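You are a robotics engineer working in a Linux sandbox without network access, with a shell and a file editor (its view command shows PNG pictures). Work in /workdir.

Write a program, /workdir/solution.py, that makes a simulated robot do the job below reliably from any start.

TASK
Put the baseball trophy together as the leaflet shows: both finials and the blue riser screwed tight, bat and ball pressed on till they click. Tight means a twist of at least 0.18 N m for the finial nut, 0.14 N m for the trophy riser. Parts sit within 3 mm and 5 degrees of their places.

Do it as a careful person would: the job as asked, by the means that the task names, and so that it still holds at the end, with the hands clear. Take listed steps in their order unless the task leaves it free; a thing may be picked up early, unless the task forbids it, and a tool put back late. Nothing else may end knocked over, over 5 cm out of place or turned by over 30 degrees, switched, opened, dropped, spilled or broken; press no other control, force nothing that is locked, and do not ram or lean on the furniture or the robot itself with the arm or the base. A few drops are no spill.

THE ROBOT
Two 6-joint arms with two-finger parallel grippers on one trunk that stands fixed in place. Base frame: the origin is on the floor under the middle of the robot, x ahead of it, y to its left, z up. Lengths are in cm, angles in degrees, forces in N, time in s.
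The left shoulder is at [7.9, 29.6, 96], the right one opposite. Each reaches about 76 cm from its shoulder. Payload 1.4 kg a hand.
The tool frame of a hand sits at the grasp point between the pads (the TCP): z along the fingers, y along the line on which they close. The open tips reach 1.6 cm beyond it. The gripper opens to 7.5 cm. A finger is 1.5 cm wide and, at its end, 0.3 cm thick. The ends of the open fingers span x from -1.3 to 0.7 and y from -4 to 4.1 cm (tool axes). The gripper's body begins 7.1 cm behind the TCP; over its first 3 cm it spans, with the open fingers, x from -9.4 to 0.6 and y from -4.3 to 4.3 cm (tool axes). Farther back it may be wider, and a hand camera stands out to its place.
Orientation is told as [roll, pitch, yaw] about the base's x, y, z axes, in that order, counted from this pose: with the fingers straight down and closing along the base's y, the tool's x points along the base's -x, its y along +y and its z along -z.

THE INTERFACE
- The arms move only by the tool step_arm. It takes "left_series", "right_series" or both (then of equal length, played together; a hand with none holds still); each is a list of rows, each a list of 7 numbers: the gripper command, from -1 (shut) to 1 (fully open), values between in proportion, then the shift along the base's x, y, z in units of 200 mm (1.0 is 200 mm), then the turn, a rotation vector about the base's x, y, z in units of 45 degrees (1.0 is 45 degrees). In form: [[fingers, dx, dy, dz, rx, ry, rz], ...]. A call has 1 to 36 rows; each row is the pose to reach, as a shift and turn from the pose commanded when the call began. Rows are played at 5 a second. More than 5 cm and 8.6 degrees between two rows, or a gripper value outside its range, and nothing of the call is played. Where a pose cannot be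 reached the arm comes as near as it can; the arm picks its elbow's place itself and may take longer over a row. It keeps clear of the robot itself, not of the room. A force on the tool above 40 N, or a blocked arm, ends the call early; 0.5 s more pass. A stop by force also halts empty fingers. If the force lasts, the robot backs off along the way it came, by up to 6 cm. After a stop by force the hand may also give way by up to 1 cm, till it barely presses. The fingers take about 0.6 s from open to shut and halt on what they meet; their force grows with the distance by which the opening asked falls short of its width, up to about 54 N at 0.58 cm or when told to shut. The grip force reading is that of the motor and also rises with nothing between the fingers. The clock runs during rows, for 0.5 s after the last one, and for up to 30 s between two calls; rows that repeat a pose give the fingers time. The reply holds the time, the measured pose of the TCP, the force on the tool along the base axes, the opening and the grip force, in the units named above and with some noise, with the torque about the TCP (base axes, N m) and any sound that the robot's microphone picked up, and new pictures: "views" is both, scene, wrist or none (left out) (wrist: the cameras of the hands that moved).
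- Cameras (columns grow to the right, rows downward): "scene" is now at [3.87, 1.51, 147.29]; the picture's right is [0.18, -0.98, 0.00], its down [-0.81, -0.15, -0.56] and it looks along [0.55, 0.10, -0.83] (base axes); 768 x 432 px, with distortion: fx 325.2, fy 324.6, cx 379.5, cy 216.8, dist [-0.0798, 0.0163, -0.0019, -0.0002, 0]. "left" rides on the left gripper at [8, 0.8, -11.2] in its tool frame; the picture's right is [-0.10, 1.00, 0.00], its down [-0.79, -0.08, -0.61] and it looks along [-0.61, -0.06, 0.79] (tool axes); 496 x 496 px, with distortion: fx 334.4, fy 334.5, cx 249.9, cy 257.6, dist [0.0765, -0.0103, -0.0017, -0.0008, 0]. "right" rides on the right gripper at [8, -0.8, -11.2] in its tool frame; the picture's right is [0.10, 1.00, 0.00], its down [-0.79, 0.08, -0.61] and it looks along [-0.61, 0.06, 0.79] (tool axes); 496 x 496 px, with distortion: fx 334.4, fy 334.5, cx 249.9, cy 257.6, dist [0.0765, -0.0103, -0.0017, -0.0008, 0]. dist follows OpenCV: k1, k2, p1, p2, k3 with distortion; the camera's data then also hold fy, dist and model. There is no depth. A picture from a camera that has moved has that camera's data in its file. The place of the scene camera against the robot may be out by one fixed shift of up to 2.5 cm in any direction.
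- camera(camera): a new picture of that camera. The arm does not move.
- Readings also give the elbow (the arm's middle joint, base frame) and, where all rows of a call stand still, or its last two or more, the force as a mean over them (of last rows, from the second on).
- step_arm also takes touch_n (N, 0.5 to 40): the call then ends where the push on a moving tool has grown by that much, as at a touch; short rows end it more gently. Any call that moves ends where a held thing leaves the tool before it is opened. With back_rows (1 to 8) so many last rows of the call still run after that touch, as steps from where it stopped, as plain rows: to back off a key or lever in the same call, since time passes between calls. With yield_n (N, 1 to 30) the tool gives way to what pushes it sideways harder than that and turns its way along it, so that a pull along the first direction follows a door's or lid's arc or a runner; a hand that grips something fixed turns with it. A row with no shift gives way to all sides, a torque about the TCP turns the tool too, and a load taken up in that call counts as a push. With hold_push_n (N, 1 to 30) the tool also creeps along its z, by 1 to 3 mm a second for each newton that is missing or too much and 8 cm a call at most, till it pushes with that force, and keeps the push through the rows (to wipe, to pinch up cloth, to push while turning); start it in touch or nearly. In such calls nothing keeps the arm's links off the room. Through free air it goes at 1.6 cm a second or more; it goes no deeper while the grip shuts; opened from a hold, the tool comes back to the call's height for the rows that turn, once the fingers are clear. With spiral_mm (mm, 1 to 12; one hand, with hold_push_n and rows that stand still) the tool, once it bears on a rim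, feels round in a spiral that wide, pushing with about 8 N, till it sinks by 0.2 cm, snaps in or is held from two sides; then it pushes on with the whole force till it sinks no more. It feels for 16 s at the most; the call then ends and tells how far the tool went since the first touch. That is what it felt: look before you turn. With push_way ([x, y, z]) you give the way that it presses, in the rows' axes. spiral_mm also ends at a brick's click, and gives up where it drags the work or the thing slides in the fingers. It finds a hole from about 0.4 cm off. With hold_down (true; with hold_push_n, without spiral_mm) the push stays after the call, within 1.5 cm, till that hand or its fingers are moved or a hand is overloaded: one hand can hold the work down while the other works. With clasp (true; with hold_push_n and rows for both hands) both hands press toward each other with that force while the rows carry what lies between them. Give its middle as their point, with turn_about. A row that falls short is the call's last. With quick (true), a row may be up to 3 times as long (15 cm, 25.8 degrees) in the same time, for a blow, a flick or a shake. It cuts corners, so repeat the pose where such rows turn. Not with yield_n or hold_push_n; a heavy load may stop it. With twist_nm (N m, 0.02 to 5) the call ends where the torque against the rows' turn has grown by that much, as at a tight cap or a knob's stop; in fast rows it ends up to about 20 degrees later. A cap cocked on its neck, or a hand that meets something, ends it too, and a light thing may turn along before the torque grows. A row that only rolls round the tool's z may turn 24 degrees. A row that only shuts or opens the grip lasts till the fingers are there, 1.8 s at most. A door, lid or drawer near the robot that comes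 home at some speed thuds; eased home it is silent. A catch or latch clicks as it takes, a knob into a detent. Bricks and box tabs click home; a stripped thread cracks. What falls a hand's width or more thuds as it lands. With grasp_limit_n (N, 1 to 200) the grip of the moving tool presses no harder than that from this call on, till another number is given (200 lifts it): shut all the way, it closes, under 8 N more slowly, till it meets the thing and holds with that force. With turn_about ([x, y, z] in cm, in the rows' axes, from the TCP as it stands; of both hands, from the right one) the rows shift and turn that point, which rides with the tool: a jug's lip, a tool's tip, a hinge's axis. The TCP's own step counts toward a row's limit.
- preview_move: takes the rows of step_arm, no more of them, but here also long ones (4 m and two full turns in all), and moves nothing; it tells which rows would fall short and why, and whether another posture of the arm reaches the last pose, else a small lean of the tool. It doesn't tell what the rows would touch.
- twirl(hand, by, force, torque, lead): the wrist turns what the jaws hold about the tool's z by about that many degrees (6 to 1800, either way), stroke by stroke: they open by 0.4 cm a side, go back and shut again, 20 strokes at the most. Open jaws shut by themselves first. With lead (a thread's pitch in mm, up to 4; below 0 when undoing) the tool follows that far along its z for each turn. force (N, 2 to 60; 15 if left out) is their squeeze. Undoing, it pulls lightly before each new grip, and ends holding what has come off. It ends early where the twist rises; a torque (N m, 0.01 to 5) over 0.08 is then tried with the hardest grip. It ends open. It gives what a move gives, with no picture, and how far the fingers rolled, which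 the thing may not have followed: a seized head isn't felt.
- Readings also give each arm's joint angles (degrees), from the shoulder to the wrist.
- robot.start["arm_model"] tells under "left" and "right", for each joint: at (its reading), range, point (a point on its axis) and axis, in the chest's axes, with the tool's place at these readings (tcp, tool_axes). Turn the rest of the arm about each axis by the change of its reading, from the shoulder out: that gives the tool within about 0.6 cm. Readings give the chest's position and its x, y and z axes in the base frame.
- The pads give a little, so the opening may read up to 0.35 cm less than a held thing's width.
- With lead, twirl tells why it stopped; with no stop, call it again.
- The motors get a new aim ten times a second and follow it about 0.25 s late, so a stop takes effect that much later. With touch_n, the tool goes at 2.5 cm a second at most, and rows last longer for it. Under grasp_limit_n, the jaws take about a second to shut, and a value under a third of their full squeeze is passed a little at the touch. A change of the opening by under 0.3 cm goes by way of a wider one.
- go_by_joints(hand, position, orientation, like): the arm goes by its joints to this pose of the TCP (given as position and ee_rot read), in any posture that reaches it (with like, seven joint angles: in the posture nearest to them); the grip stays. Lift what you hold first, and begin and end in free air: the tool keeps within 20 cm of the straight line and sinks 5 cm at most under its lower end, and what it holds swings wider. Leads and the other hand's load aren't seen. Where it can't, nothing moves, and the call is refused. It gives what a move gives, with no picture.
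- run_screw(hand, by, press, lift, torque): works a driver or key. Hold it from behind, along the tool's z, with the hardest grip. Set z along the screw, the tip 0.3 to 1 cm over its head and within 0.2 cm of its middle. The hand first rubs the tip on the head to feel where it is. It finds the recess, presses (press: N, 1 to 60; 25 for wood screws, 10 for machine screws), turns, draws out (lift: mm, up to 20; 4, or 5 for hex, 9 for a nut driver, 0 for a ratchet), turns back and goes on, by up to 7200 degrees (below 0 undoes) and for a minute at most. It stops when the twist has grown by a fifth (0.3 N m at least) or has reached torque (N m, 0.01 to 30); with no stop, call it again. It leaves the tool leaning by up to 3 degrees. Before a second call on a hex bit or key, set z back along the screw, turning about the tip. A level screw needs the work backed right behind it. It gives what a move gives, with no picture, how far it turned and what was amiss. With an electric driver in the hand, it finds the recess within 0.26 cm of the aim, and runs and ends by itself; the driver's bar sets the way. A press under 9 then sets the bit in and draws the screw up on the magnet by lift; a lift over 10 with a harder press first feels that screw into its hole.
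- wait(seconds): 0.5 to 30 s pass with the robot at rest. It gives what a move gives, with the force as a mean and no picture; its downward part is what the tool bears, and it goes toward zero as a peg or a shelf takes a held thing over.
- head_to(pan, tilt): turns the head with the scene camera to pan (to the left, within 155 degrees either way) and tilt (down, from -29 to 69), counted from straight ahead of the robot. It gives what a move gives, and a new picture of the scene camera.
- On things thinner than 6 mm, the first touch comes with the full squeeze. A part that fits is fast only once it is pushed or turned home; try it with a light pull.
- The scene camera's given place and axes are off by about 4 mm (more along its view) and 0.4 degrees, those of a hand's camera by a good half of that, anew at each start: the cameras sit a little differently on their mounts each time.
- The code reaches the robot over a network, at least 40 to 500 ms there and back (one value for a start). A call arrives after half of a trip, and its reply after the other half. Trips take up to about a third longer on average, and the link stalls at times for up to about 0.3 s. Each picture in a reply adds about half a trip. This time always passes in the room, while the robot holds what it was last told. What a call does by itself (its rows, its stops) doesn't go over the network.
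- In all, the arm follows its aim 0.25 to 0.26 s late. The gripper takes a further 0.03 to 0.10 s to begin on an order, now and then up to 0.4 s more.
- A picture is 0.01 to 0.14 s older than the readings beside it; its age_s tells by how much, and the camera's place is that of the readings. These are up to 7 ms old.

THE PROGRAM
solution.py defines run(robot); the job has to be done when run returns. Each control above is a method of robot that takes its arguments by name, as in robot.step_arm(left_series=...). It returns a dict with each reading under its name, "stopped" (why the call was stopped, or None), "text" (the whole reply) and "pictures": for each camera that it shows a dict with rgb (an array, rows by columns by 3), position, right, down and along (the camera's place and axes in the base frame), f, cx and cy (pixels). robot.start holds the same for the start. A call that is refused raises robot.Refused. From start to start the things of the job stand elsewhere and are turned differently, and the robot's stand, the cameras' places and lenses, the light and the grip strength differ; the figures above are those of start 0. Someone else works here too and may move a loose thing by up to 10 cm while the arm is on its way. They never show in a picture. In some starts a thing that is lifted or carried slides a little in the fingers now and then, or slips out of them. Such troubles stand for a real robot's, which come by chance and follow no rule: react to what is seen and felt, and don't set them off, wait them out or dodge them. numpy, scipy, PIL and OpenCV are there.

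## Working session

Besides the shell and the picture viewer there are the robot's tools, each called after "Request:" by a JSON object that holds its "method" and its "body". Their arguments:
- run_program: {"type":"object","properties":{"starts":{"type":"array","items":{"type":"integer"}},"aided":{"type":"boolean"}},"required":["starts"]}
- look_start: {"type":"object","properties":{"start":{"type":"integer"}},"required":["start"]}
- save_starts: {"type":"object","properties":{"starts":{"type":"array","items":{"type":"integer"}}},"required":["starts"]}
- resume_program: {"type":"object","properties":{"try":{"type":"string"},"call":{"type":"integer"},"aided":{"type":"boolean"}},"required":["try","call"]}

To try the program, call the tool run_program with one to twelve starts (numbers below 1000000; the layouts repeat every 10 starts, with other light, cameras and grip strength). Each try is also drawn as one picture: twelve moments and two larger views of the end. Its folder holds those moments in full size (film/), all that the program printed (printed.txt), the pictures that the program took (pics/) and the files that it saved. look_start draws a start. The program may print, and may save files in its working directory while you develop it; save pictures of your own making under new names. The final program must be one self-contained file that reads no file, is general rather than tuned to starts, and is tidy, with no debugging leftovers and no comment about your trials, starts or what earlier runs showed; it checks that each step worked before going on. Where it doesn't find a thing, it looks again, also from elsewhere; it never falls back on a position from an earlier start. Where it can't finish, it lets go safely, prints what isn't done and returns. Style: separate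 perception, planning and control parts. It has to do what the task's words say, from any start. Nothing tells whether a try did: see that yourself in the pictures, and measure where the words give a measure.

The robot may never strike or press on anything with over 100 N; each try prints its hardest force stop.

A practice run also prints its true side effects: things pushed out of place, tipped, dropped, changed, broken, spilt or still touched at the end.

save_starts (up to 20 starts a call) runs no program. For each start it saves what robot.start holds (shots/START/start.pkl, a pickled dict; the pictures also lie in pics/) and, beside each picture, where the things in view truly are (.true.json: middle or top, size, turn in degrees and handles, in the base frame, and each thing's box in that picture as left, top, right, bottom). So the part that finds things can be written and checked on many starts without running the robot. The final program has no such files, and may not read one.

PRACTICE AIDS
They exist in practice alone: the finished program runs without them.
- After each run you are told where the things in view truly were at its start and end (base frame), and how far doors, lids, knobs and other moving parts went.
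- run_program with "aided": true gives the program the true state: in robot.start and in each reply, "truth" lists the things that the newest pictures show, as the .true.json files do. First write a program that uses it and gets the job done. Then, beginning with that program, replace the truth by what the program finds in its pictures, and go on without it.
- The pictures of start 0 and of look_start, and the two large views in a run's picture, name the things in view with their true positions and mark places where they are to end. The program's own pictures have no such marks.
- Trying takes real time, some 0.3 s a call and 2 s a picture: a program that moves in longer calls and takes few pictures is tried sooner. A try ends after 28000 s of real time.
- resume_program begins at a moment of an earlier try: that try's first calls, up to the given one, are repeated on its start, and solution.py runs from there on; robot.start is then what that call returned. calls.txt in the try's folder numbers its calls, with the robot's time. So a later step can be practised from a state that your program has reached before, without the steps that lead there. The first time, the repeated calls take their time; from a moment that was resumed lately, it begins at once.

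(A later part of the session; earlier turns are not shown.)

```bash
cd /workdir && ls -la . src tools runs && cat src/a_geometry.py
```

```text
.:
total 44
drwxr-xr-x  9 agent agent 4096 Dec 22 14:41 .
drwxr-xr-x 22 root  root  4096 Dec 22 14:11 ..
drwxr-xr-x  2 agent agent 4096 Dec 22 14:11 pics
drwxr-xr-x 11 agent agent 4096 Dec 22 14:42 runs
drwxr-xr-x 22 agent agent 4096 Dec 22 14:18 shots
-rw-r--r--  1 agent agent 5455 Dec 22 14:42 solution.py
drwxr-xr-x  2 agent agent 4096 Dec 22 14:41 src
drwxr-xr-x  3 agent agent 4096 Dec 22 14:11 start0
drwxr-xr-x  2 agent agent 4096 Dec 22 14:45 tools
drwxr-xr-x  2 agent agent 4096 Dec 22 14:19 view

runs:
total 44
drwxr-xr-x 11 agent agent 4096 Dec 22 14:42 .
drwxr-xr-x  9 agent agent 4096 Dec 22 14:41 ..
drwxr-xr-x  3 agent agent 4096 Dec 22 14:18 002_start1
drwxr-xr-x  4 agent agent 4096 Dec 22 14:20 003_start9
drwxr-xr-x  4 agent agent 4096 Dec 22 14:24 004_start3
drwxr-xr-x  4 agent agent 4096 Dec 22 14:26 005_start3
drwxr-xr-x  4 agent agent 4096 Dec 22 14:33 006_start3
drwxr-xr-x  4 agent agent 4096 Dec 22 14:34 007_start9
drwxr-xr-x  4 agent agent 4096 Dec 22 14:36 008_start7
drwxr-xr-x  4 agent agent 4096 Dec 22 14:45 009_start18
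drwxr-xr-x  4 agent agent 4096 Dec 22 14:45 009_start3

src:
total 40
drwxr-xr-x 2 agent agent  4096 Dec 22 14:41 .
drwxr-xr-x 9 agent agent  4096 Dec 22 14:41 ..
-rw-r--r-- 1 agent agent 15999 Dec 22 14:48 a_geometry.py
-rw-r--r-- 1 agent agent 13286 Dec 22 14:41 b_perception.py

tools:
total 36
drwxr-xr-x 2 agent agent 4096 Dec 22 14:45 .
drwxr-xr-x 9 agent agent 4096 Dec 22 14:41 ..
-rw-r--r-- 1 agent agent 1814 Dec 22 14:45 calib.py
-rw-r--r-- 1 agent agent  799 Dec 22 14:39 crop.py
-rw-r--r-- 1 agent agent 3018 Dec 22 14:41 dev.py
-rw-r--r-- 1 agent agent 4395 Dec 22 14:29 exlib.py
-rw-r--r-- 1 agent agent 1596 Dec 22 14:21 kin.py
-rw-r--r-- 1 agent agent  914 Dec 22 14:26 mont.py
"""Puts the baseball trophy together with two soft arms and three cameras.

Parts of this file: geometry, perception, planning, control, and the job itself.
Lengths are in cm, angles in degrees, forces in N; poses are 4 x 4 matrices.
"""
import itertools

import cv2
import numpy as np
from scipy import ndimage
from scipy.linalg import block_diag
from scipy.spatial import ConvexHull
from scipy.spatial.transform import Rotation

# ======================================================================================
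# Geometry: poses, the arms' kinematics, the shapes of the parts and of the hands
# ======================================================================================

UP = np.array([0.0, 0.0, 1.0])
FINGERS_DOWN = np.diag([-1.0, 1.0, -1.0])
SIDES = {"left": 1, "right": -1}


def unit(v):
    v = np.asarray(v, float)
    return v / np.maximum(np.linalg.norm(v, axis=-1, keepdims=True), 1e-9)


def turn(vector):
    """The rotation matrix of a rotation vector in degrees."""
    return Rotation.from_rotvec(np.asarray(vector, float), degrees=True).as_matrix()


def turn_of(matrix):
    return Rotation.from_matrix(matrix[:3, :3]).as_rotvec(degrees=True)


def turn_between(a, b):
    """The shortest rotation that takes direction a to direction b."""
    axis = np.cross(unit(a), unit(b))
    return turn(unit(axis) * angle_between(a, b))


def angle_between(a, b):
    return float(np.degrees(np.arccos(np.clip(unit(a) @ unit(b), -1, 1))))


def pose(position=(0, 0, 0), rotation=None):
    result = np.eye(4)
    result[:3, 3] = position
    if rotation is not None:
        result[:3, :3] = rotation
    return result


def inverse(p):
    return pose(-p[:3, :3].T @ p[:3, 3], p[:3, :3].T)


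def apply(p, points):
    return np.asarray(points, float) @ p[:3, :3].T + p[:3, 3]


def shifted(p, shift):
    return pose(p[:3, 3] + shift, p[:3, :3])


def nudged(p, step):
    """The pose shifted by step[:3] and turned about its own origin by step[3:]."""
    return pose(p[:3, 3] + step[:3], turn(step[3:]) @ p[:3, :3])


def difference(a, b):
    """The step that nudges pose b into pose a."""
    return np.r_[a[:3, 3] - b[:3, 3], turn_of(a[:3, :3] @ b[:3, :3].T)]


def flat_pose(position, yaw):
    return pose(position, turn(UP * yaw))


def heading(v):
    return float(np.degrees(np.arctan2(v[1], v[0])))


def direction(yaw):
    return np.array([np.cos(np.radians(yaw)), np.sin(np.radians(yaw)), 0.0])


def wrapped(angle, period=360.0):
    return (angle + period / 2) % period - period / 2


def hand_rotation(yaw, lean):
    """Fingers down, leaning forward by lean, with the camera looking toward yaw."""
    return turn(UP * yaw) @ turn([0, -lean, 0]) @ FINGERS_DOWN


class Kinematics:
    """One arm: yaw, shoulder, elbow, wrist pitch, wrist yaw, roll."""

    UPPER, FORE, FORE_RISE, WRIST, HAND, HAND_OFFSET, SHOULDER = 26.4, 24.5, 6.0, 7.4, 16.63, 4.4, 2.0
    LOW = np.array([-148.0, -88, 2, -88, 2, -118])
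    HIGH = np.array([173.0, 118, 175, 88, 178, 118])
    STRETCHED = 14.0

    def __init__(self, side):
        self.sign = SIDES[side]
        self.root = np.array([6.0, 30.0 * self.sign, 96.0])

    def links(self, q):
        """Elbow, wrist pitch point, wrist yaw point and the tool's pose."""
        yaw, shoulder, elbow, pitch, side, roll = np.radians(q)
        out = np.array([np.cos(yaw), -self.sign * np.sin(yaw), 0])
        across = np.array([-out[1], out[0], 0])

        def along(angle):
            return out * np.sin(angle) + UP * np.cos(angle)

        fore, hand = shoulder + elbow, shoulder + elbow + pitch
        at_elbow = self.root + self.SHOULDER * out + self.UPPER * along(shoulder)
        at_pitch = at_elbow + self.FORE * along(fore) + self.FORE_RISE * along(fore - np.pi / 2)
        at_yaw = at_pitch + self.WRIST * along(hand)
        z = along(hand) * np.sin(side) - across * self.sign * np.cos(side)
        x0 = along(hand + np.pi / 2)
        x = x0 * np.cos(roll) - self.sign * np.cross(z, x0) * np.sin(roll)
        tool = pose(at_yaw + self.HAND * z + self.HAND_OFFSET * x, np.array([x, np.cross(z, x), z]).T)
        return at_elbow, at_pitch, at_yaw, tool

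    def forward(self, q):
        return self.links(q)[3]

    def joints(self, tool):
        """Joint angles for a pose of the tool, or None where it is too far."""
        x, z = tool[:3, 0], tool[:3, 2]
        at_yaw = tool[:3, 3] - self.HAND * z - self.HAND_OFFSET * x - self.root
        yaw = np.arctan2(at_yaw[1], at_yaw[0])
        out = np.array([np.cos(yaw), np.sin(yaw), 0])
        across = np.array([-out[1], out[0], 0])
        hand = np.arctan2(z @ out, z[2]) % (2 * np.pi)
        reach = at_yaw @ out - self.SHOULDER - self.WRIST * np.sin(hand)
        rise = at_yaw[2] - self.WRIST * np.cos(hand)
        fore = np.hypot(self.FORE, self.FORE_RISE)
        cosine = (reach ** 2 + rise ** 2 - self.UPPER ** 2 - fore ** 2) / (2 * self.UPPER * fore)
        if abs(cosine) > 1:
            return None
        bend = np.arccos(cosine)
        shoulder = np.arctan2(reach, rise) - np.arctan2(fore * np.sin(bend), self.UPPER + fore * cosine)
        elbow = bend + np.arctan2(self.FORE_RISE, self.FORE)
        x0 = out * np.cos(hand) - UP * np.sin(hand)
        roll = np.arctan2(x0 @ np.cross(x, z), x0 @ x)
        side = np.pi / 2 + self.sign * np.arcsin(np.clip(z @ across, -1, 1))
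        return np.degrees([-self.sign * yaw, shoulder, elbow, hand - shoulder - elbow, side, -self.sign * roll])

    def margin(self, tool):
        """Degrees left to the nearest end of a joint; below zero the pose can't be reached."""
        q = self.joints(tool)
        if q is None:
            return -90.0
        return float(min((q - self.LOW).min(), (self.HIGH - q).min(), (q[2] - self.STRETCHED) / 2.5))

    def jacobian(self, q):
        """cm and degrees of the tool for a degree of each joint."""
        here = self.forward(q)
        return np.array([difference(self.forward(q + step), here) for step in np.eye(6) * 0.01]).T * 100

    def bearing(self, point):
        return heading(np.asarray(point) - self.root)

    def distance(self, point):
        return float(np.linalg.norm((np.asarray(point) - self.root)[:2]))


def edge_set(points, tangents, outward, material, outline, weight):
    """Samples on edges. outline tells that what lies outward is background."""
    n = len(points)
    return dict(point=points, tangent=np.broadcast_to(tangents, (n, 3)), outward=np.broadcast_to(outward, (n, 3)),
                material=np.full(n, material), outline=np.broadcast_to(outline, n), weight=np.full(n, float(weight)))


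def joined(sets):
    return {key: np.concatenate([s[key] for s in sets]) for key in sets[0]}


def chosen(samples, keep):
    return {key: value[keep] for key, value in samples.items()}


GOLD, RED, BLUE, WHITE, DARK, STEEL, HOLE = range(7)


class Lathe:
    """A turned solid. Its profile lists (radius, height, material of the band above)."""

    def __init__(self, profile, at=(0, 0), faceted=False, trust=1.0):
        self.r, self.z = (np.array([p[i] for p in profile], float) for i in (0, 1))
        self.material = [p[2] for p in profile]
        self.at = np.array([at[0], at[1], 0.0])
        self.faceted, self.trust = faceted, trust
        self.normals = unit(np.c_[np.diff(self.z), -np.diff(self.r)])

    def edges(self, eye, spacing):
        eye = eye - self.at
        rho, azimuth = max(np.hypot(eye[0], eye[1]), 1e-6), np.arctan2(eye[1], eye[0])
        sets = []
        for i, (nr, nz) in enumerate(self.normals):
            if abs(nr) < 0.2:
                continue
            cosine = (nr * self.r[i] + nz * (self.z[i] - eye[2])) / (nr * rho)
            if abs(cosine) >= 1:
                continue
            dr, dz = self.r[i + 1] - self.r[i], self.z[i + 1] - self.z[i]
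            count = max(1, int(np.hypot(dr, dz) / spacing))
            share = (np.arange(count)[:, None] + 0.5) / count
            for angle in azimuth + np.arccos(cosine) * np.array([1, -1]):
                out = np.array([np.cos(angle), np.sin(angle), 0])
                points = self.at + (self.r[i] + dr * share) * out + (self.z[i] + dz * share) * UP
                sets.append(edge_set(points, dr * out + dz * UP, nr * out + nz * UP, self.material[i], True,
                                     self.trust * (0.3 if self.faceted and i == 1 else 1)))
        for i in range(1, len(self.normals)):
            (r0, z0), (r1, z1) = below, above = self.normals[i - 1], self.normals[i]
            count = max(8, int(2 * np.pi * self.r[i] / spacing))
            angles = azimuth + (np.arange(count) + 0.5) * 2 * np.pi / count
            out = np.c_[np.cos(angles), np.sin(angles), np.zeros(count)]
            radial, rise = out @ eye - self.r[i], eye[2] - self.z[i]
            faces_below, faces_above = r0 * radial + z0 * rise > 0, r1 * radial + z1 * rise > 0
            convex = r0 * z1 - z0 * r1 > 0
            outline = (faces_below != faces_above) & convex
            crease = faces_below & faces_above & (self.material[i - 1] != self.material[i])
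            keep = outline | crease
            if keep.any():
                out, mean = out[keep], below + above
                material = self.material[i] if faces_above[keep].mean() > 0.5 else self.material[i - 1]
                sets.append(edge_set(self.at + self.r[i] * out + self.z[i] * UP, np.cross(UP, out),
                                     mean[0] * out + mean[1] * UP, material, outline[keep],
                                     self.trust * (0.3 if self.faceted and i <= 2 else 1)))
        return sets

    def hides(self, eye, points):
        ray, eye = points - eye, eye - self.at
        flat = np.maximum((ray[:, :2] ** 2).sum(1), 1e-9)
        nearest = -(ray[:, :2] @ eye[:2]) / flat
        gap = self.r.max() ** 2 - ((eye[:2] + nearest[:, None] * ray[:, :2]) ** 2).sum(1)
        half = np.sqrt(np.maximum(gap, 0) / flat)
        rise = np.where(abs(ray[:, 2]) < 1e-9, 1e-9, ray[:, 2])
        ends = np.sort([(self.z[0] - eye[2]) / rise, (self.z[-1] - eye[2]) / rise], axis=0)
        first = np.maximum(np.maximum(nearest - half, ends[0]), 0)
        last = np.minimum(np.minimum(nearest + half, ends[1]), 1)
        share = first[:, None] + (last - first)[:, None] * (np.arange(14) + 0.5) / 14
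        inside = eye + share[..., None] * ray[:, None]
        radius = np.interp(inside[..., 2], self.z + np.arange(len(self.z)) * 1e-6, self.r)
        deep = np.hypot(inside[..., 0], inside[..., 1]) < radius - 0.03
        return (gap > 0) & (last - first > 0.004) & deep.any(1)

    def pieces(self):
        """Convex pieces as point sets, with their materials."""
        angles = np.arange(16) * np.pi / 8
        ring = np.c_[np.cos(angles), np.sin(angles), np.zeros(16)]
        return [(np.vstack([self.at + self.r[k] * ring + self.z[k] * UP for k in (i, i + 1)]), self.material[i])
                for i in range(len(self.normals)) if self.z[i + 1] > self.z[i]]

    def clearance(self, points):
        local = points - self.at
        radius = np.hypot(local[:, 0], local[:, 1]) - self.r.max()
        height = np.maximum(self.z[0] - local[:, 2], local[:, 2] - self.z[-1])
        return np.hypot(np.maximum(radius, 0), np.maximum(height, 0)) + np.minimum(np.maximum(radius, height), 0)


class Block:
    """A box that stands on its frame's origin, with round holes in its top."""

    def __init__(self, size, material, holes=(), rounding=0.0):
        self.half = np.array(size, float) / 2
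        self.middle = UP * self.half[2]
        self.material, self.holes, self.rounding = material, holes, rounding

    def edges(self, eye, spacing):
        sets, axes, local, core = [], np.eye(3), eye - self.middle, self.half - self.rounding
        for along, a, b in ((0, 1, 2), (1, 0, 2), (2, 0, 1)):
            count = max(2, int(2 * self.half[along] / spacing))
            run = ((np.arange(count)[:, None] + 0.5) / count * 2 - 1) * (core[along] - 0.1) * axes[along]
            for sa, sb in itertools.product((1, -1), repeat=2):
                facing = int(sa * local[a] > self.half[a]) + int(sb * local[b] > self.half[b])
                if facing:
                    corner = sa * core[a] * axes[a] + sb * core[b] * axes[b]
                    out = unit(sa * axes[a] + sb * axes[b])
                    if facing == 1:
                        side = unit(np.cross(axes[along], local - corner))
                        out = side * np.sign(side @ out)
                    sets.append(edge_set(self.middle + corner + run + self.rounding * out, axes[along], out,
                                         self.material, facing == 1, 0.35 if facing == 2 or (b, sb) == (2, -1) else 1))
        angles = np.arange(12) * np.pi / 6
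        out = np.c_[np.cos(angles), np.sin(angles), np.zeros(12)]
        for x, radius in self.holes if local[2] > self.half[2] else ():
            sets.append(edge_set([x, 0, 2 * self.half[2]] + radius * out, np.cross(UP, out), out, HOLE, False, 1.0))
        return sets

    def hides(self, eye, points):
        ray = points - eye
        ray = np.where(abs(ray) < 1e-9, 1e-9, ray)
        core = self.half - 0.03 - 0.3 * self.rounding
        ends = np.sort([(self.middle + s * core - eye) / ray for s in (1, -1)], axis=0)
        return np.maximum(ends[0].max(1), 0) < np.minimum(ends[1].min(1), 1)

    def pieces(self):
        return [(self.middle + self.half * np.array(list(itertools.product((1, -1), repeat=3))), self.material)]

    def clearance(self, points):
        beyond = abs(points - self.middle) - self.half
        return np.linalg.norm(np.maximum(beyond, 0), axis=1) + np.minimum(beyond.max(1), 0)


def turned(material, *profile, **options):
    """A Lathe of one material, shut at both ends."""
    points = [(0, profile[0][1]), *profile, (0, profile[-1][1])]
    return Lathe([(r, z, material) for r, z in points], **options)


def peg(foot, height):
    return turned(STEEL, (0.28, foot), (0.28, foot + height - 0.1), (0.18, foot + height), trust=0.5)


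BASE_HEIGHT, ROD_X, ROD_TOP, PEG_HEIGHT = 3.0, 5.8, 13.9, 0.8
COLUMN_HEIGHT, SLAB_HEIGHT, STUD_TOP, RISER_HEIGHT = 8.0, 1.4, 2.6, 3.6
BALL_RADIUS, BALL_MIDDLE = 2.4, 3.35

SHAPES = {
    "base": [Block((18, 8.5, BASE_HEIGHT), DARK, rounding=0.15), peg(BASE_HEIGHT, PEG_HEIGHT),
             *[turned(STEEL, (0.26, BASE_HEIGHT), (0.26, ROD_TOP - 1.5), (0.29, ROD_TOP - 1.45), (0.29, ROD_TOP - 0.15),
                      (0.17, ROD_TOP), at=(x, 0)) for x in (ROD_X, -ROD_X)]],
    "bat": [turned(GOLD, (1.4, 0), (1.4, 0.9), (0.55, 1.2), (0.55, 1.45), (0.35, 1.6), (0.37, 3.2), (0.62, 5.3),
                   (0.65, 6.8), (0.4, 7.2))],
    "column": [Lathe([(0, 0, GOLD), (1.7, 0, GOLD), (1.7, 0.5, GOLD), (1.6, 0.5, RED), (1.6, 7.5, GOLD),
                      (1.7, 7.5, GOLD), (1.7, 8, GOLD), (0.38, 8, HOLE), (0, 8, HOLE)])],
    "slab": [Block((16, 5.2, SLAB_HEIGHT), WHITE, holes=((ROD_X, 0.4), (-ROD_X, 0.4))),
             peg(SLAB_HEIGHT, STUD_TOP - SLAB_HEIGHT)],
    "finial": [turned(GOLD, (1.28, 0), (1.28, 1.3), (0.55, 1.8), (0.8, 2.3), (0.6, 2.9), (0.1, 3.5), faceted=True)],
    "riser": [turned(BLUE, (1.77, 0), (1.77, 1.4), (1.05, 2.1), (1.05, 2.9), (1.5, 3.4), (1.5, RISER_HEIGHT),
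                     faceted=True),
              peg(RISER_HEIGHT, PEG_HEIGHT)],
    "ball": [turned(GOLD, (1.2, 0), (1.2, 1.2), *[(BALL_RADIUS * np.cos(a), BALL_MIDDLE + BALL_RADIUS * np.sin(a))
                                                  for a in np.radians(np.arange(-54, 90, 9))])],
}

FINGER = np.array([[0.5, 0, 1.6], [-1.1, 0, 1.7], [-2.5, 0, 0], [-5.8, 0, -4.3], [-5.8, 0, -7.1], [0.7, 0, -7.1],
                   [0.5, 0.3, 1.6], [-1.1, 0.3, 1.7], [0.7, 0.95, -1.0], [0.7, 2.5, -5.4], [0.7, 2.5, -7.1],
                   [-5.8, 2.5, -5.4], [-5.8, 2.5, -7.1]])
PALM = np.array(list(itertools.product((0.7, -9.4), (-4.4, 4.4), (-6.3, -10.5))))


def finger_corners(opening):
    return [(FINGER + [0, opening / 2, 0]) * [1, s, 1] for s in (1, -1)]
```

```bash
cd /workdir && cat src/b_perception.py
```

```text
# ======================================================================================
# Perception: pictures, and fitting the shapes of the parts to their edges
# ======================================================================================

def ramp(value, low, high):
    return np.clip((value - low) / (high - low), 0, 1)


def sample(image, pixels):
    """Bilinear samples of an image at pixels (rows of an array, columns, x and y)."""
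    pixels = pixels.astype(np.float32)
    return cv2.remap(image, pixels[..., 0], pixels[..., 1], cv2.INTER_LINEAR, borderMode=cv2.BORDER_REPLICATE)


class View:
    """A picture with its camera. tool and opening are those of the hand that carries it."""

    def __init__(self, picture, tool=None, opening=None):
        axes = np.array([picture["right"], picture["down"], picture["along"]], float).T
        self.pose = pose(picture["position"], Rotation.from_matrix(axes).as_matrix())
        self.focal = np.array([picture["f"], picture.get("fy", picture["f"])])
        self.centre = np.array([picture["cx"], picture["cy"]])
        self.distortion = np.array(picture.get("dist", np.zeros(5)), float)
        self.rgb = np.asarray(picture["rgb"], np.float32)
        self.size = np.array(self.rgb.shape[1::-1])
        self.mount = None if tool is None else inverse(tool) @ self.pose
        self.opening = opening
        self.hand = self._hand_mask()
        self.likeness = self._likeness()

    def tool(self):
        return self.pose @ inverse(self.mount)

    def project(self, points):
        local = (points - self.pose[:3, 3]) @ self.pose[:3, :3]
        flat = np.clip(local[..., :2] / np.maximum(local[..., 2:], 0.2), -1.6, 1.6)
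        x, y = flat[..., 0], flat[..., 1]
        k1, k2, p1, p2, k3 = self.distortion
        r2 = np.minimum(x * x + y * y, 2.4)
        gain = 1 + r2 * (k1 + r2 * (k2 + r2 * k3))
        bent = np.stack([x * gain + 2 * p1 * x * y + p2 * (r2 + 2 * x * x),
                         y * gain + p1 * (r2 + 2 * y * y) + 2 * p2 * x * y], -1)
        return bent * self.focal + self.centre

    def rays(self, pixels):
        matrix = np.array([[self.focal[0], 0, self.centre[0]], [0, self.focal[1], self.centre[1]], [0, 0, 1]])
        flat = cv2.undistortPoints(np.asarray(pixels, float).reshape(-1, 1, 2), matrix, self.distortion)[:, 0]
        return unit(np.c_[flat, np.ones(len(flat))] @ self.pose[:3, :3].T)

    def on_plane(self, pixels, height):
        rays = self.rays(pixels)
        return self.pose[:3, 3] + rays * ((height - self.pose[2, 3]) / np.minimum(rays[:, 2:], -1e-3))

    def shows(self, pixels, border=3):
        return ((pixels > border) & (pixels < self.size - 1 - border)).all(-1)

    def fill(self, mask, points, value=1):
        hull = cv2.convexHull(np.round(self.project(points) * 8).astype(np.int32))
        cv2.fillConvexPoly(mask, hull, value, shift=3)

    def _hand_mask(self):
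        """The pixels that the camera's own hand covers."""
        mask = np.zeros(self.rgb.shape[:2], np.uint8)
        if self.mount is not None:
            for corners in (*finger_corners(self.opening), PALM):
                self.fill(mask, apply(self.tool(), corners))
        return mask

    def _likeness(self):
        """For each material, an image that is high where the picture looks like it."""
        soft = cv2.GaussianBlur(self.rgb, (0, 0), 0.7)
        log = np.log(soft + 6)
        warm, yellow = log[..., 0] - log[..., 1], log[..., 1] - log[..., 2]
        light = np.log(soft.mean(2) + 6)
        plain = (abs(warm - 0.1) < 0.2) & (abs(yellow - 0.1) < 0.25) & (light > np.log(50)) & (self.hand == 0)
        if plain.sum() > 2000:
            warm, yellow = warm - np.median(warm[plain]), yellow - np.median(yellow[plain])
        self.warm, self.yellow, self.light = warm, yellow, light
        kernel = cv2.getStructuringElement(cv2.MORPH_ELLIPSE, (5, 5))
        return {GOLD: ramp(yellow, 0.2, 0.7) * ramp(yellow - warm, -0.1, 0.25),
                RED: ramp(warm - np.maximum(yellow, 0), 0.3, 0.8),
                BLUE: ramp(-warm - yellow, 0.45, 1.0),
                WHITE: 2.0 * cv2.morphologyEx(light, cv2.MORPH_CLOSE, kernel) - 2 * abs(yellow),
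                DARK: -1.6 * cv2.morphologyEx(light, cv2.MORPH_OPEN, kernel) - 2 * abs(warm + yellow + 0.2)}


class Body:
    """A part with its pose. Its origin is the middle of its underside."""

    def __init__(self, kind, where):
        self.kind, self.pose, self.solids = kind, where, SHAPES[kind]

    @property
    def position(self):
        return self.pose[:3, 3]

    def edges(self, eye, spacing):
        local = apply(inverse(self.pose), eye)
        samples = joined([s for solid in self.solids for s in solid.edges(local, spacing)])
        samples["point"] = apply(self.pose, samples["point"])
        for key in ("tangent", "outward"):
            samples[key] = unit(samples[key]) @ self.pose[:3, :3].T
        return samples

    def hides(self, eye, points):
        back = inverse(self.pose)
        return np.any([solid.hides(apply(back, eye), apply(back, points)) for solid in self.solids], axis=0)

    def pieces(self):
        return [(apply(self.pose, points), material) for solid in self.solids for points, material in solid.pieces()]

    def clearance(self, points):
        local = apply(inverse(self.pose), points)
        return np.min([solid.clearance(local) for solid in self.solids], axis=0)


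class Hull:
    """A convex piece of a hand that may hide parts from a camera."""

    def __init__(self, corners):
        self.planes = ConvexHull(corners).equations

    def hides(self, eye, points):
        slope = (points - eye) @ self.planes[:, :3].T
        share = -(self.planes[:, :3] @ eye + self.planes[:, 3]) / np.where(abs(slope) < 1e-9, 1e-9, slope)
        first = np.where(slope < 0, share, 0).max(1)
        last = np.where(slope > 0, share, 1).min(1)
        return np.maximum(first, 0) < np.minimum(last, 0.995)


def hand_hulls(tool, opening):
    return [Hull(apply(tool, corners)) for corners in (*finger_corners(opening), PALM)]


def seen_edges(view, body, screens, pixel_spacing=3.5):
    """The samples of a body's edges that the view shows, with their pixels and normals."""
    eye = view.pose[:3, 3]
    spacing = pixel_spacing * max(np.linalg.norm(body.position + body.pose[:3, 2] * 2 - eye), 8) / view.focal[0]
    samples = body.edges(eye, spacing)
    point = samples["point"]
    pixel = view.project(point)
    samples = chosen(dict(samples, pixel=pixel), view.shows(pixel) & ((point - eye) @ view.pose[:3, 2] > 2))
    probe = samples["point"] + 0.04 * samples["outward"] + 0.05 * unit(eye - samples["point"])
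    hidden = np.zeros(len(probe), bool)
    for screen in screens:
        hidden |= screen.hides(eye, probe)
    samples = chosen(samples, ~hidden)
    point, pixel = samples["point"], samples["pixel"]
    along = unit(view.project(point + 0.01 * samples["tangent"]) - pixel)
    normal = np.c_[along[:, 1], -along[:, 0]]
    outward = ((view.project(point + 0.01 * samples["outward"]) - pixel) * normal).sum(1)
    samples["normal"] = normal * np.where(outward < 0, -1, 1)[:, None]
    return samples


def edge_candidates(view, samples, reach, keep=4):
    """Offsets along the normals where the picture has an edge, and how well each suits its sample."""
    offsets = np.arange(-reach - 3, reach + 3.01, 0.5)
    normal, pixel = samples["normal"], samples["pixel"]
    line = pixel[:, None] + offsets[:, None] * normal[:, None]
    along = np.c_[-normal[:, 1], normal[:, 0]][:, None]
    colours = sum(sample(view.rgb, line + k * along) for k in (-1.2, 0, 1.2)) / 3
    slope = np.linalg.norm(ndimage.gaussian_filter1d(colours, 1.3, axis=1, order=1, mode="nearest"), axis=2) * 2
    level = ndimage.uniform_filter1d(colours.mean(2), 7, axis=1)
    suit = ramp(slope / (level + 25), 0.02, 0.17)
    for material, image in view.likeness.items():
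        rows = (samples["material"] == material) & samples["outline"]
        if rows.any():
            likeness = sample(image, line[rows])
            drop = np.roll(likeness, 4, axis=1) - np.roll(likeness, -4, axis=1)
            suit[rows] *= 0.12 + 0.88 * ramp(drop, 0, 0.5)
    before, after = np.roll(slope, 1, axis=1), np.roll(slope, -1, axis=1)
    suit *= (slope >= before) & (slope > after) & (abs(offsets) <= reach)
    fine = offsets + 0.25 * (before - after) / np.minimum(before - 2 * slope + after, -1e-6)
    best = np.argsort(-suit * np.exp(-0.5 * (offsets / reach) ** 2), axis=1)[:, :keep]
    return np.take_along_axis(np.clip(fine, -reach - 1, reach + 1), best, 1), np.take_along_axis(suit, best, 1)


class Unknown:
    """Poses that move together in a fit, with how far they may lie from where they began."""

    def __init__(self, members, spread, axes=None, origin=None):
        self.members = members
        self.frame = pose(members[0].pose[:3, 3] if origin is None else origin)
        self.begin = self.frame.copy()
        both = np.kron(np.eye(2), np.eye(3) if axes is None else axes)
        self.stiffness = both @ np.diag(1 / np.asarray(spread, float) ** 2) @ both.T

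    def move(self, step):
        frame = nudged(self.frame, step)
        for member in self.members:
            member.pose = frame @ inverse(self.frame) @ member.pose
        self.frame = frame


def fit(views, bodies, unknowns, reaches=(12, 7, 4, 2.5, 2), screens=()):
    """Moves the unknowns (cameras and bodies) till the bodies' edges lie on those of the pictures.

    Returns, for each view and body, the share of edge samples that the picture bears out and their number.
    """
    support = {}
    for reach in reaches:
        hulls = [hull for view in views if view.mount is not None for hull in hand_hulls(view.tool(), view.opening)]
        rows, candidates, suits, weights, spans = [], [], [], [], []
        for view, body in itertools.product(views, bodies):
            samples = seen_edges(view, body, [*bodies, *hulls, *screens])
            count = len(samples["pixel"])
            support[view, body] = (0.0, count)
            if count < 4:
                continue
            point = samples["point"]
            pull = np.stack([((view.project(point + 0.01 * axis) - samples["pixel"]) * samples["normal"]).sum(1)
                             for axis in np.eye(3)], 1) * 100
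            row = np.zeros((count, 6 * len(unknowns)))
            for k, unknown in enumerate(unknowns):
                sign = (body in unknown.members) - (view in unknown.members)
                row[:, 6 * k:6 * k + 6] = sign * np.c_[pull, np.radians(np.cross(point - unknown.frame[:3, 3], pull))]
            offsets, suit = edge_candidates(view, samples, reach)
            spans.append((view, body, sum(map(len, rows)), count))
            rows.append(row), candidates.append(offsets), suits.append(suit), weights.append(samples["weight"])
        if not rows:
            break
        rows, candidates, suits, weights = map(np.concatenate, (rows, candidates, suits, weights))
        stiffness = block_diag(*[unknown.stiffness for unknown in unknowns])
        strayed = np.concatenate([difference(unknown.frame, unknown.begin) for unknown in unknowns])
        step = np.zeros(rows.shape[1])
        for width in np.geomspace(reach * 0.6, max(reach * 0.25, 0.6), 6):
            miss = candidates - (rows @ step)[:, None]
            match = suits * np.exp(-0.5 * (miss / width) ** 2)
            share = match / (match.sum(1, keepdims=True) + 0.25)
            weight = weights * share.sum(1) / (width + 0.6) ** 2
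            target = (share * candidates).sum(1) / np.maximum(share.sum(1), 1e-9)
            step = np.linalg.solve(rows.T @ (rows * weight[:, None]) + stiffness,
                                   rows.T @ (weight * target) - stiffness @ strayed)
        for k, unknown in enumerate(unknowns):
            unknown.move(step[6 * k:6 * k + 6])
        borne = ramp((suits * (abs(candidates - (rows @ step)[:, None]) < 1.3)).max(1), 0.05, 0.4)
        for view, body, first, count in spans:
            part = slice(first, first + count)
            support[view, body] = (float(np.average(borne[part], weights=weights[part])), count)
    return support


def outline_shifts(view, bodies, screens, reach, count=3):
    """The likeliest shifts, in pixels, that lay the bodies' outlines on the picture's."""
    samples = joined([seen_edges(view, body, screens, 5.0) for body in bodies])
    steps = np.arange(-reach, reach + 0.1, 2.0)
    shifts = np.stack(np.meshgrid(steps, steps), -1).reshape(-1, 2)
    score = np.zeros(len(shifts))
    for material, image in view.likeness.items():
        rows = (samples["material"] == material) & samples["outline"]
        if rows.any():
            image = cv2.GaussianBlur(image, (0, 0), 1.5)
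            pixels, normal = samples["pixel"][rows][:, None] + shifts, samples["normal"][rows][:, None]
            drop = sample(image, pixels - 3 * normal) - sample(image, pixels + 3 * normal)
            free = sample(view.hand, pixels) == 0
            score += (np.clip(drop, -0.1, 0.6) * free).sum(0)
    score = score.reshape(len(steps), -1)
    peaks = np.flatnonzero(score == ndimage.maximum_filter(score, 5))
    return shifts[peaks[np.argsort(-score.flat[peaks])[:count]]]
```

```bash
cd /workdir && cat tools/dev.py tools/exlib.py tools/mont.py tools/crop.py
```

```text
import glob,json,sys,pickle,time
sys.path.insert(0,'/workdir/tools')
from mont import mont
for _f in sorted(glob.glob('/workdir/src/[a-e]_*.py')): exec(compile(open(_f).read(),_f,'exec'))
np.set_printoptions(precision=2,suppress=True,linewidth=200)
MOUNT={s:pose([8,.8*g,-11.2],Rotation.from_matrix(np.array([[-.097*g,.995,0],[-.787,-.077*g,-.612],[-.609,-.06*g,.791]]).T).as_matrix()) for s,g in SIDES.items()}
KIND={'trophy base':'base','trophy column':'column','marble slab':'slab','little bat':'bat','finial nut':'finial','trophy riser':'riser','trophy ball':'ball'}
def load(path,opening=7.5):
    p=json.load(open(path[:-4]+'.json')); p['rgb']=cv2.imread(path)[...,::-1].copy()
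    if 'scene' in path: return View(p)
    v=View(p); return View(p,v.pose@inverse(MOUNT['left' if 'left' in path.split('/')[-1] else 'right']),opening)
def pic(run,name,opening=7.5): return load(glob.glob(f'/workdir/runs/{run}*/pics/{name}*.png')[0],opening)
def true_bodies(start):
    seen={}
    for s in (start%10,start%10+10):
        for c in ['scene','left','right']:
            for th in json.load(open(f'/workdir/shots/{s}/pics/000_{c}.true.json'))['things']:
                if th['name'] in KIND: seen[(th['name'],tuple(th['centre']))]=th
    return [Body(KIND[t['name']],flat_pose([*t['centre'][:2],74],t['yaw'])) for k,t in sorted(seen.items())]
def overlay(view,bodies,sc=2,box=None,gamma=.7,screens=(),dots=True):
    im=(255*(view.rgb[...,::-1]/255)**gamma).astype(np.uint8)
    hulls=hand_hulls(view.tool(),view.opening) if view.mount is not None else []
    S=[seen_edges(view,b,[*bodies,*hulls,*screens]) for b in bodies]
    if box=='auto':
        P=np.vstack([s['pixel'] for s in S]); lo=np.maximum(P.min(0)-8,0).astype(int); hi=(P.max(0)+8).astype(int); box=(*lo,*(hi-lo))
    x0,y0,w,h=box or (0,0,*view.size)
    im=cv2.resize(im[y0:y0+h,x0:x0+w],None,fx=sc,fy=sc,interpolation=cv2.INTER_CUBIC)
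    for s in S:
        for p,o in zip(s['pixel'],s['outline']):
            q=((p-[x0,y0]+.5)*sc-.5).round().astype(int)
            if sc>=2: cv2.circle(im,tuple(q),1,(0,255,0) if o else (255,255,0),-1)
            elif 0<=q[1]<im.shape[0] and 0<=q[0]<im.shape[1]: im[q[1],q[0]]=(0,255,0)
    return im if view.mount is None else im[::-1,::-1].copy()
def aim(view,bodies,reach=50,others=(),**kw):
    best=None; p0=view.pose.copy()
    mid=np.mean([b.position for b in bodies],0)+UP*2
    for s in outline_shifts(view,bodies,[*bodies,*others],reach):
        view.pose=p0.copy()
        u=Unknown([view],[1.5,1.5,1.5,4,4,4],origin=view.tool()[:3,3])
        px=view.project(mid); r=view.rays([px,px+s])
        view.pose=pose(p0[:3,3],turn_between(r[1],r[0])@p0[:3,:3]); u.frame=view.pose@inverse(p0)@u.frame
        sup=fit([view],bodies,[u],screens=others,**kw)
        sc=sum(a*b for a,b in sup.values())/max(1,sum(b for a,b in sup.values()))
        if best is None or sc>best[0]: best=(sc,view.pose.copy(),s)
    view.pose=best[1]
    return best[0],difference(view.tool(),p0@inverse(view.mount)),best[2]
import numpy as np, cv2, pickle
from scipy.spatial.transform import Rotation as Rot
np.set_printoptions(precision=2,suppress=True,linewidth=200)
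R0=np.diag([-1.,1,-1])
def rpy(r): return Rot.from_euler('xyz',r,degrees=True).as_matrix()@R0
def torpy(R): return Rot.from_matrix(R@R0).as_euler('xyz',degrees=True)
SG={'left':1,'right':-1}
LO=np.array([-148,-88,2,-88,2,-118.]);HI=np.array([173,118,175,88,178,118.])
def ik(side,p,R):
    s=SG[side]
    P=np.array(p,float)-16.63*R[:,2]-4.4*R[:,0]-[6,30*s,96]
    a=np.arctan2(P[1],P[0]); er=np.array([np.cos(a),np.sin(a),0]); et=np.array([-np.sin(a),np.cos(a),0])
    z=R[:,2]; th=np.arctan2(z@er,z[2])%(2*np.pi)
    w=np.array([P@er-2-7.4*np.sin(th),P[2]-7.4*np.cos(th)])
    L1,L2=26.4,np.hypot(24.5,6); d=np.linalg.norm(w)
    c=(d*d-L1*L1-L2*L2)/(2*L1*L2)
    if abs(c)>1: return None
    e=np.arccos(c); q2=np.arctan2(w[0],w[1])-np.arctan2(L2*np.sin(e),L1+L2*np.cos(e)); q4=e+np.arctan2(6,24.5)
    q5=th-q2-q4; b=np.arcsin(np.clip(z@et,-1,1))
    x0=er*np.cos(th)-np.array([0,0,1])*np.sin(th)
    q7=np.arctan2(np.cross(x0,R[:,0])@z,x0@R[:,0])
    return np.degrees([-s*a,q2,q4,q5,np.pi/2+s*b,-s*q7])
def margin(side,p,R):
    q=ik(side,p,R)
    if q is None: return -99
    return min((q-LO).min(),(HI-q).min(),q[2]-20)
def radial(side,p,tilt=0,twist=0):
    a=np.degrees(np.arctan2(p[1]-30*SG[side],p[0]-6))
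    return rpy([0,-tilt,a+twist])
class Arm:
    def __init__(s,robot,side):
        s.r=robot; s.side=side; s.last=robot.start
        s.p=np.array(robot.start[side+'_position'],float); s.R=rpy(robot.start[side+'_ee_rot']); s.g=1.0
    def pos(s): return np.array(s.last[s.side+'_position'])
    def rot(s): return rpy(s.last[s.side+'_ee_rot'])
    def rows(s,p,R,step=3.0,ang=7.0,g=None,hold=1):
        if g is not None: s.g=g
        d=np.array(p,float)-s.p; rv=Rot.from_matrix(R@s.R.T).as_rotvec(degrees=True)
        n=int(max(1,np.ceil(np.linalg.norm(d)/step),np.ceil(np.linalg.norm(rv)/ang)))
        rows=[[s.g,*(d*k/n/20),*(rv*k/n/45)] for k in range(1,n+1)]
        return rows+[rows[-1]]*hold
    def go(s,p,R=None,step=3.0,ang=7.0,g=None,hold=1,**kw):
        R=s.R if R is None else R
        rows=s.rows(p,R,step,ang,g,hold)
        r=s.r.step_arm(**{s.side+'_series':[[float(x) for x in w] for w in rows]},**kw)
        s.p=np.array(p,float); s.R=R; s.last=r
        q=ik(s.side,p,R); qm=ik(s.side,s.pos(),s.rot())
        print(r['clock'],s.side,'cmd',np.round(p,2),np.round(torpy(R),1),'err',s.pos()-p,'dq',None if q is None or qm is None else qm-q,'F',r[s.side+'_force'],'w',r[s.side+'_grip_width'],r[s.side+'_gripper_force'],'stop',r['stopped'])
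        extra(r); LOG.append((s.side,s.p.copy(),s.R.copy(),{k:v for k,v in r.items() if k!='pictures'})); pickle.dump(LOG,open('log.pkl','wb'))
        return r
def extra(r):
    for l in r['text'].split('\n'):
        if not l.startswith(('left','right','chest','head pan','clock')): print('     >>',l)
def truth(r,name): return [t for t in r['truth'] if t['name']==name]
def fk(side,q):
    s=SG[side]; a,q2,q4,q5,q6,q7=np.radians(q); a=-s*a; b=s*(q6-np.pi/2); q7=-s*q7
    er=np.array([np.cos(a),np.sin(a),0]); et=np.array([-np.sin(a),np.cos(a),0]); ez=np.array([0,0,1.])
    d=lambda t: er*np.sin(t)+ez*np.cos(t)
    th=q2+q4+q5
    P=np.array([6,30*s,96])+2*er+26.4*d(q2)+24.5*d(q2+q4)+6*d(q2+q4-np.pi/2)+7.4*d(th)
    z=d(th)*np.cos(b)+et*np.sin(b); x0=d(th+np.pi/2)
    x=x0*np.cos(q7)+np.cross(z,x0)*np.sin(q7)
    return P+16.63*z+4.4*x,np.array([x,np.cross(z,x),z]).T
def jac(side,q):
    p,R=fk(side,q); J=np.zeros((6,6))
    for j in range(6):
        p2,R2=fk(side,np.array(q)+np.eye(6)[j]*1e-3)
        J[:3,j]=(p2-p)/100/np.radians(1e-3); J[3:,j]=Rot.from_matrix(R2@R.T).as_rotvec()/np.radians(1e-3)
    return J
LOG=[]
def fine(A,p,R,n=6,tol=.05,**kw):
    if not hasattr(A,'lag'): A.lag=np.array([[.4,1.7,1.2,.9,.6,.6],[.4,1.5,1.2,.8,.6,.6]])
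    qs=ik(A.side,p,R)
    for i in range(n):
        q=ik(A.side,A.pos(),A.rot()); c=ik(A.side,A.p,A.R); e=qs-q
        if np.linalg.norm(A.pos()-p)<tol and abs(e).max()<.4: break
        mv=abs(e)>.06
        c=np.where(mv,qs+np.where(e>0,A.lag[0],-A.lag[1]),c)
        A.go(*fk(A.side,c),hold=1,**kw)
        q2=ik(A.side,A.pos(),A.rot())
        for j in range(6):
            if mv[j] and (q2[j]-q[j])*np.sign(e[j])>-.05: A.lag[int(e[j]<0),j]=abs(c[j]-q2[j])
        print('   fine',i,A.pos()-p,q2-qs)
import sys,glob,cv2,numpy as np
def mont(ims,cols,out):
    h=max(i.shape[0] for i in ims); w=max(i.shape[1] for i in ims)
    ims=[cv2.copyMakeBorder(i,0,h-i.shape[0],0,w-i.shape[1],cv2.BORDER_CONSTANT) for i in ims]
    while len(ims)%cols: ims.append(np.zeros_like(ims[0]))
    cv2.imwrite(out,np.vstack([np.hstack(ims[i:i+cols]) for i in range(0,len(ims),cols)]))
if __name__=='__main__':
    d=glob.glob(f'/workdir/runs/{sys.argv[1]}*')[0]; cols=int(sys.argv[2]); sc=float(sys.argv[3])
    fs=[f for a in sys.argv[4:] for f in sorted(glob.glob(f'{d}/pics/{a}*.png'))]
    ims=[]
    for f in fs:
        im=cv2.imread(f)
        if 'scene' not in f: im=im[::-1,::-1][90:].copy()
        im=cv2.resize(im,None,fx=sc,fy=sc,interpolation=cv2.INTER_CUBIC if sc>1 else cv2.INTER_AREA)
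        cv2.putText(im,f.split('/')[-1][:-4],(3,14),0,.5,(0,255,255),1); ims.append(im)
    mont(ims,cols,'/workdir/view/a.png')
import sys,glob,cv2,numpy as np
sys.path.insert(0,'/workdir/tools')
from mont import mont
def crop(run,name,x0,y0,w,h,sc,gamma=1.0,grid=20):
    im=cv2.imread(glob.glob(f'/workdir/runs/{run}*/pics/{name}*.png')[0])
    if 'scene' not in name: im=im[::-1,::-1]
    im=(255*(im/255.)**gamma).astype(np.uint8)
    c=cv2.resize(im[y0:y0+h,x0:x0+w],None,fx=sc,fy=sc,interpolation=cv2.INTER_CUBIC)
    for x in range(-(-x0//grid)*grid,x0+w,grid):
        X=int((x-x0+.5)*sc); cv2.line(c,(X,0),(X,8),(0,255,255)); cv2.putText(c,str(x),(X+1,18),0,.35,(0,255,255))
        for y in range(-(-y0//grid)*grid,y0+h,grid): cv2.circle(c,(X,int((y-y0+.5)*sc)),1,(0,255,0),-1)
    for y in range(-(-y0//grid)*grid,y0+h,grid):
        Y=int((y-y0+.5)*sc); cv2.putText(c,str(y),(1,Y+4),0,.35,(0,255,255))
    return c
```

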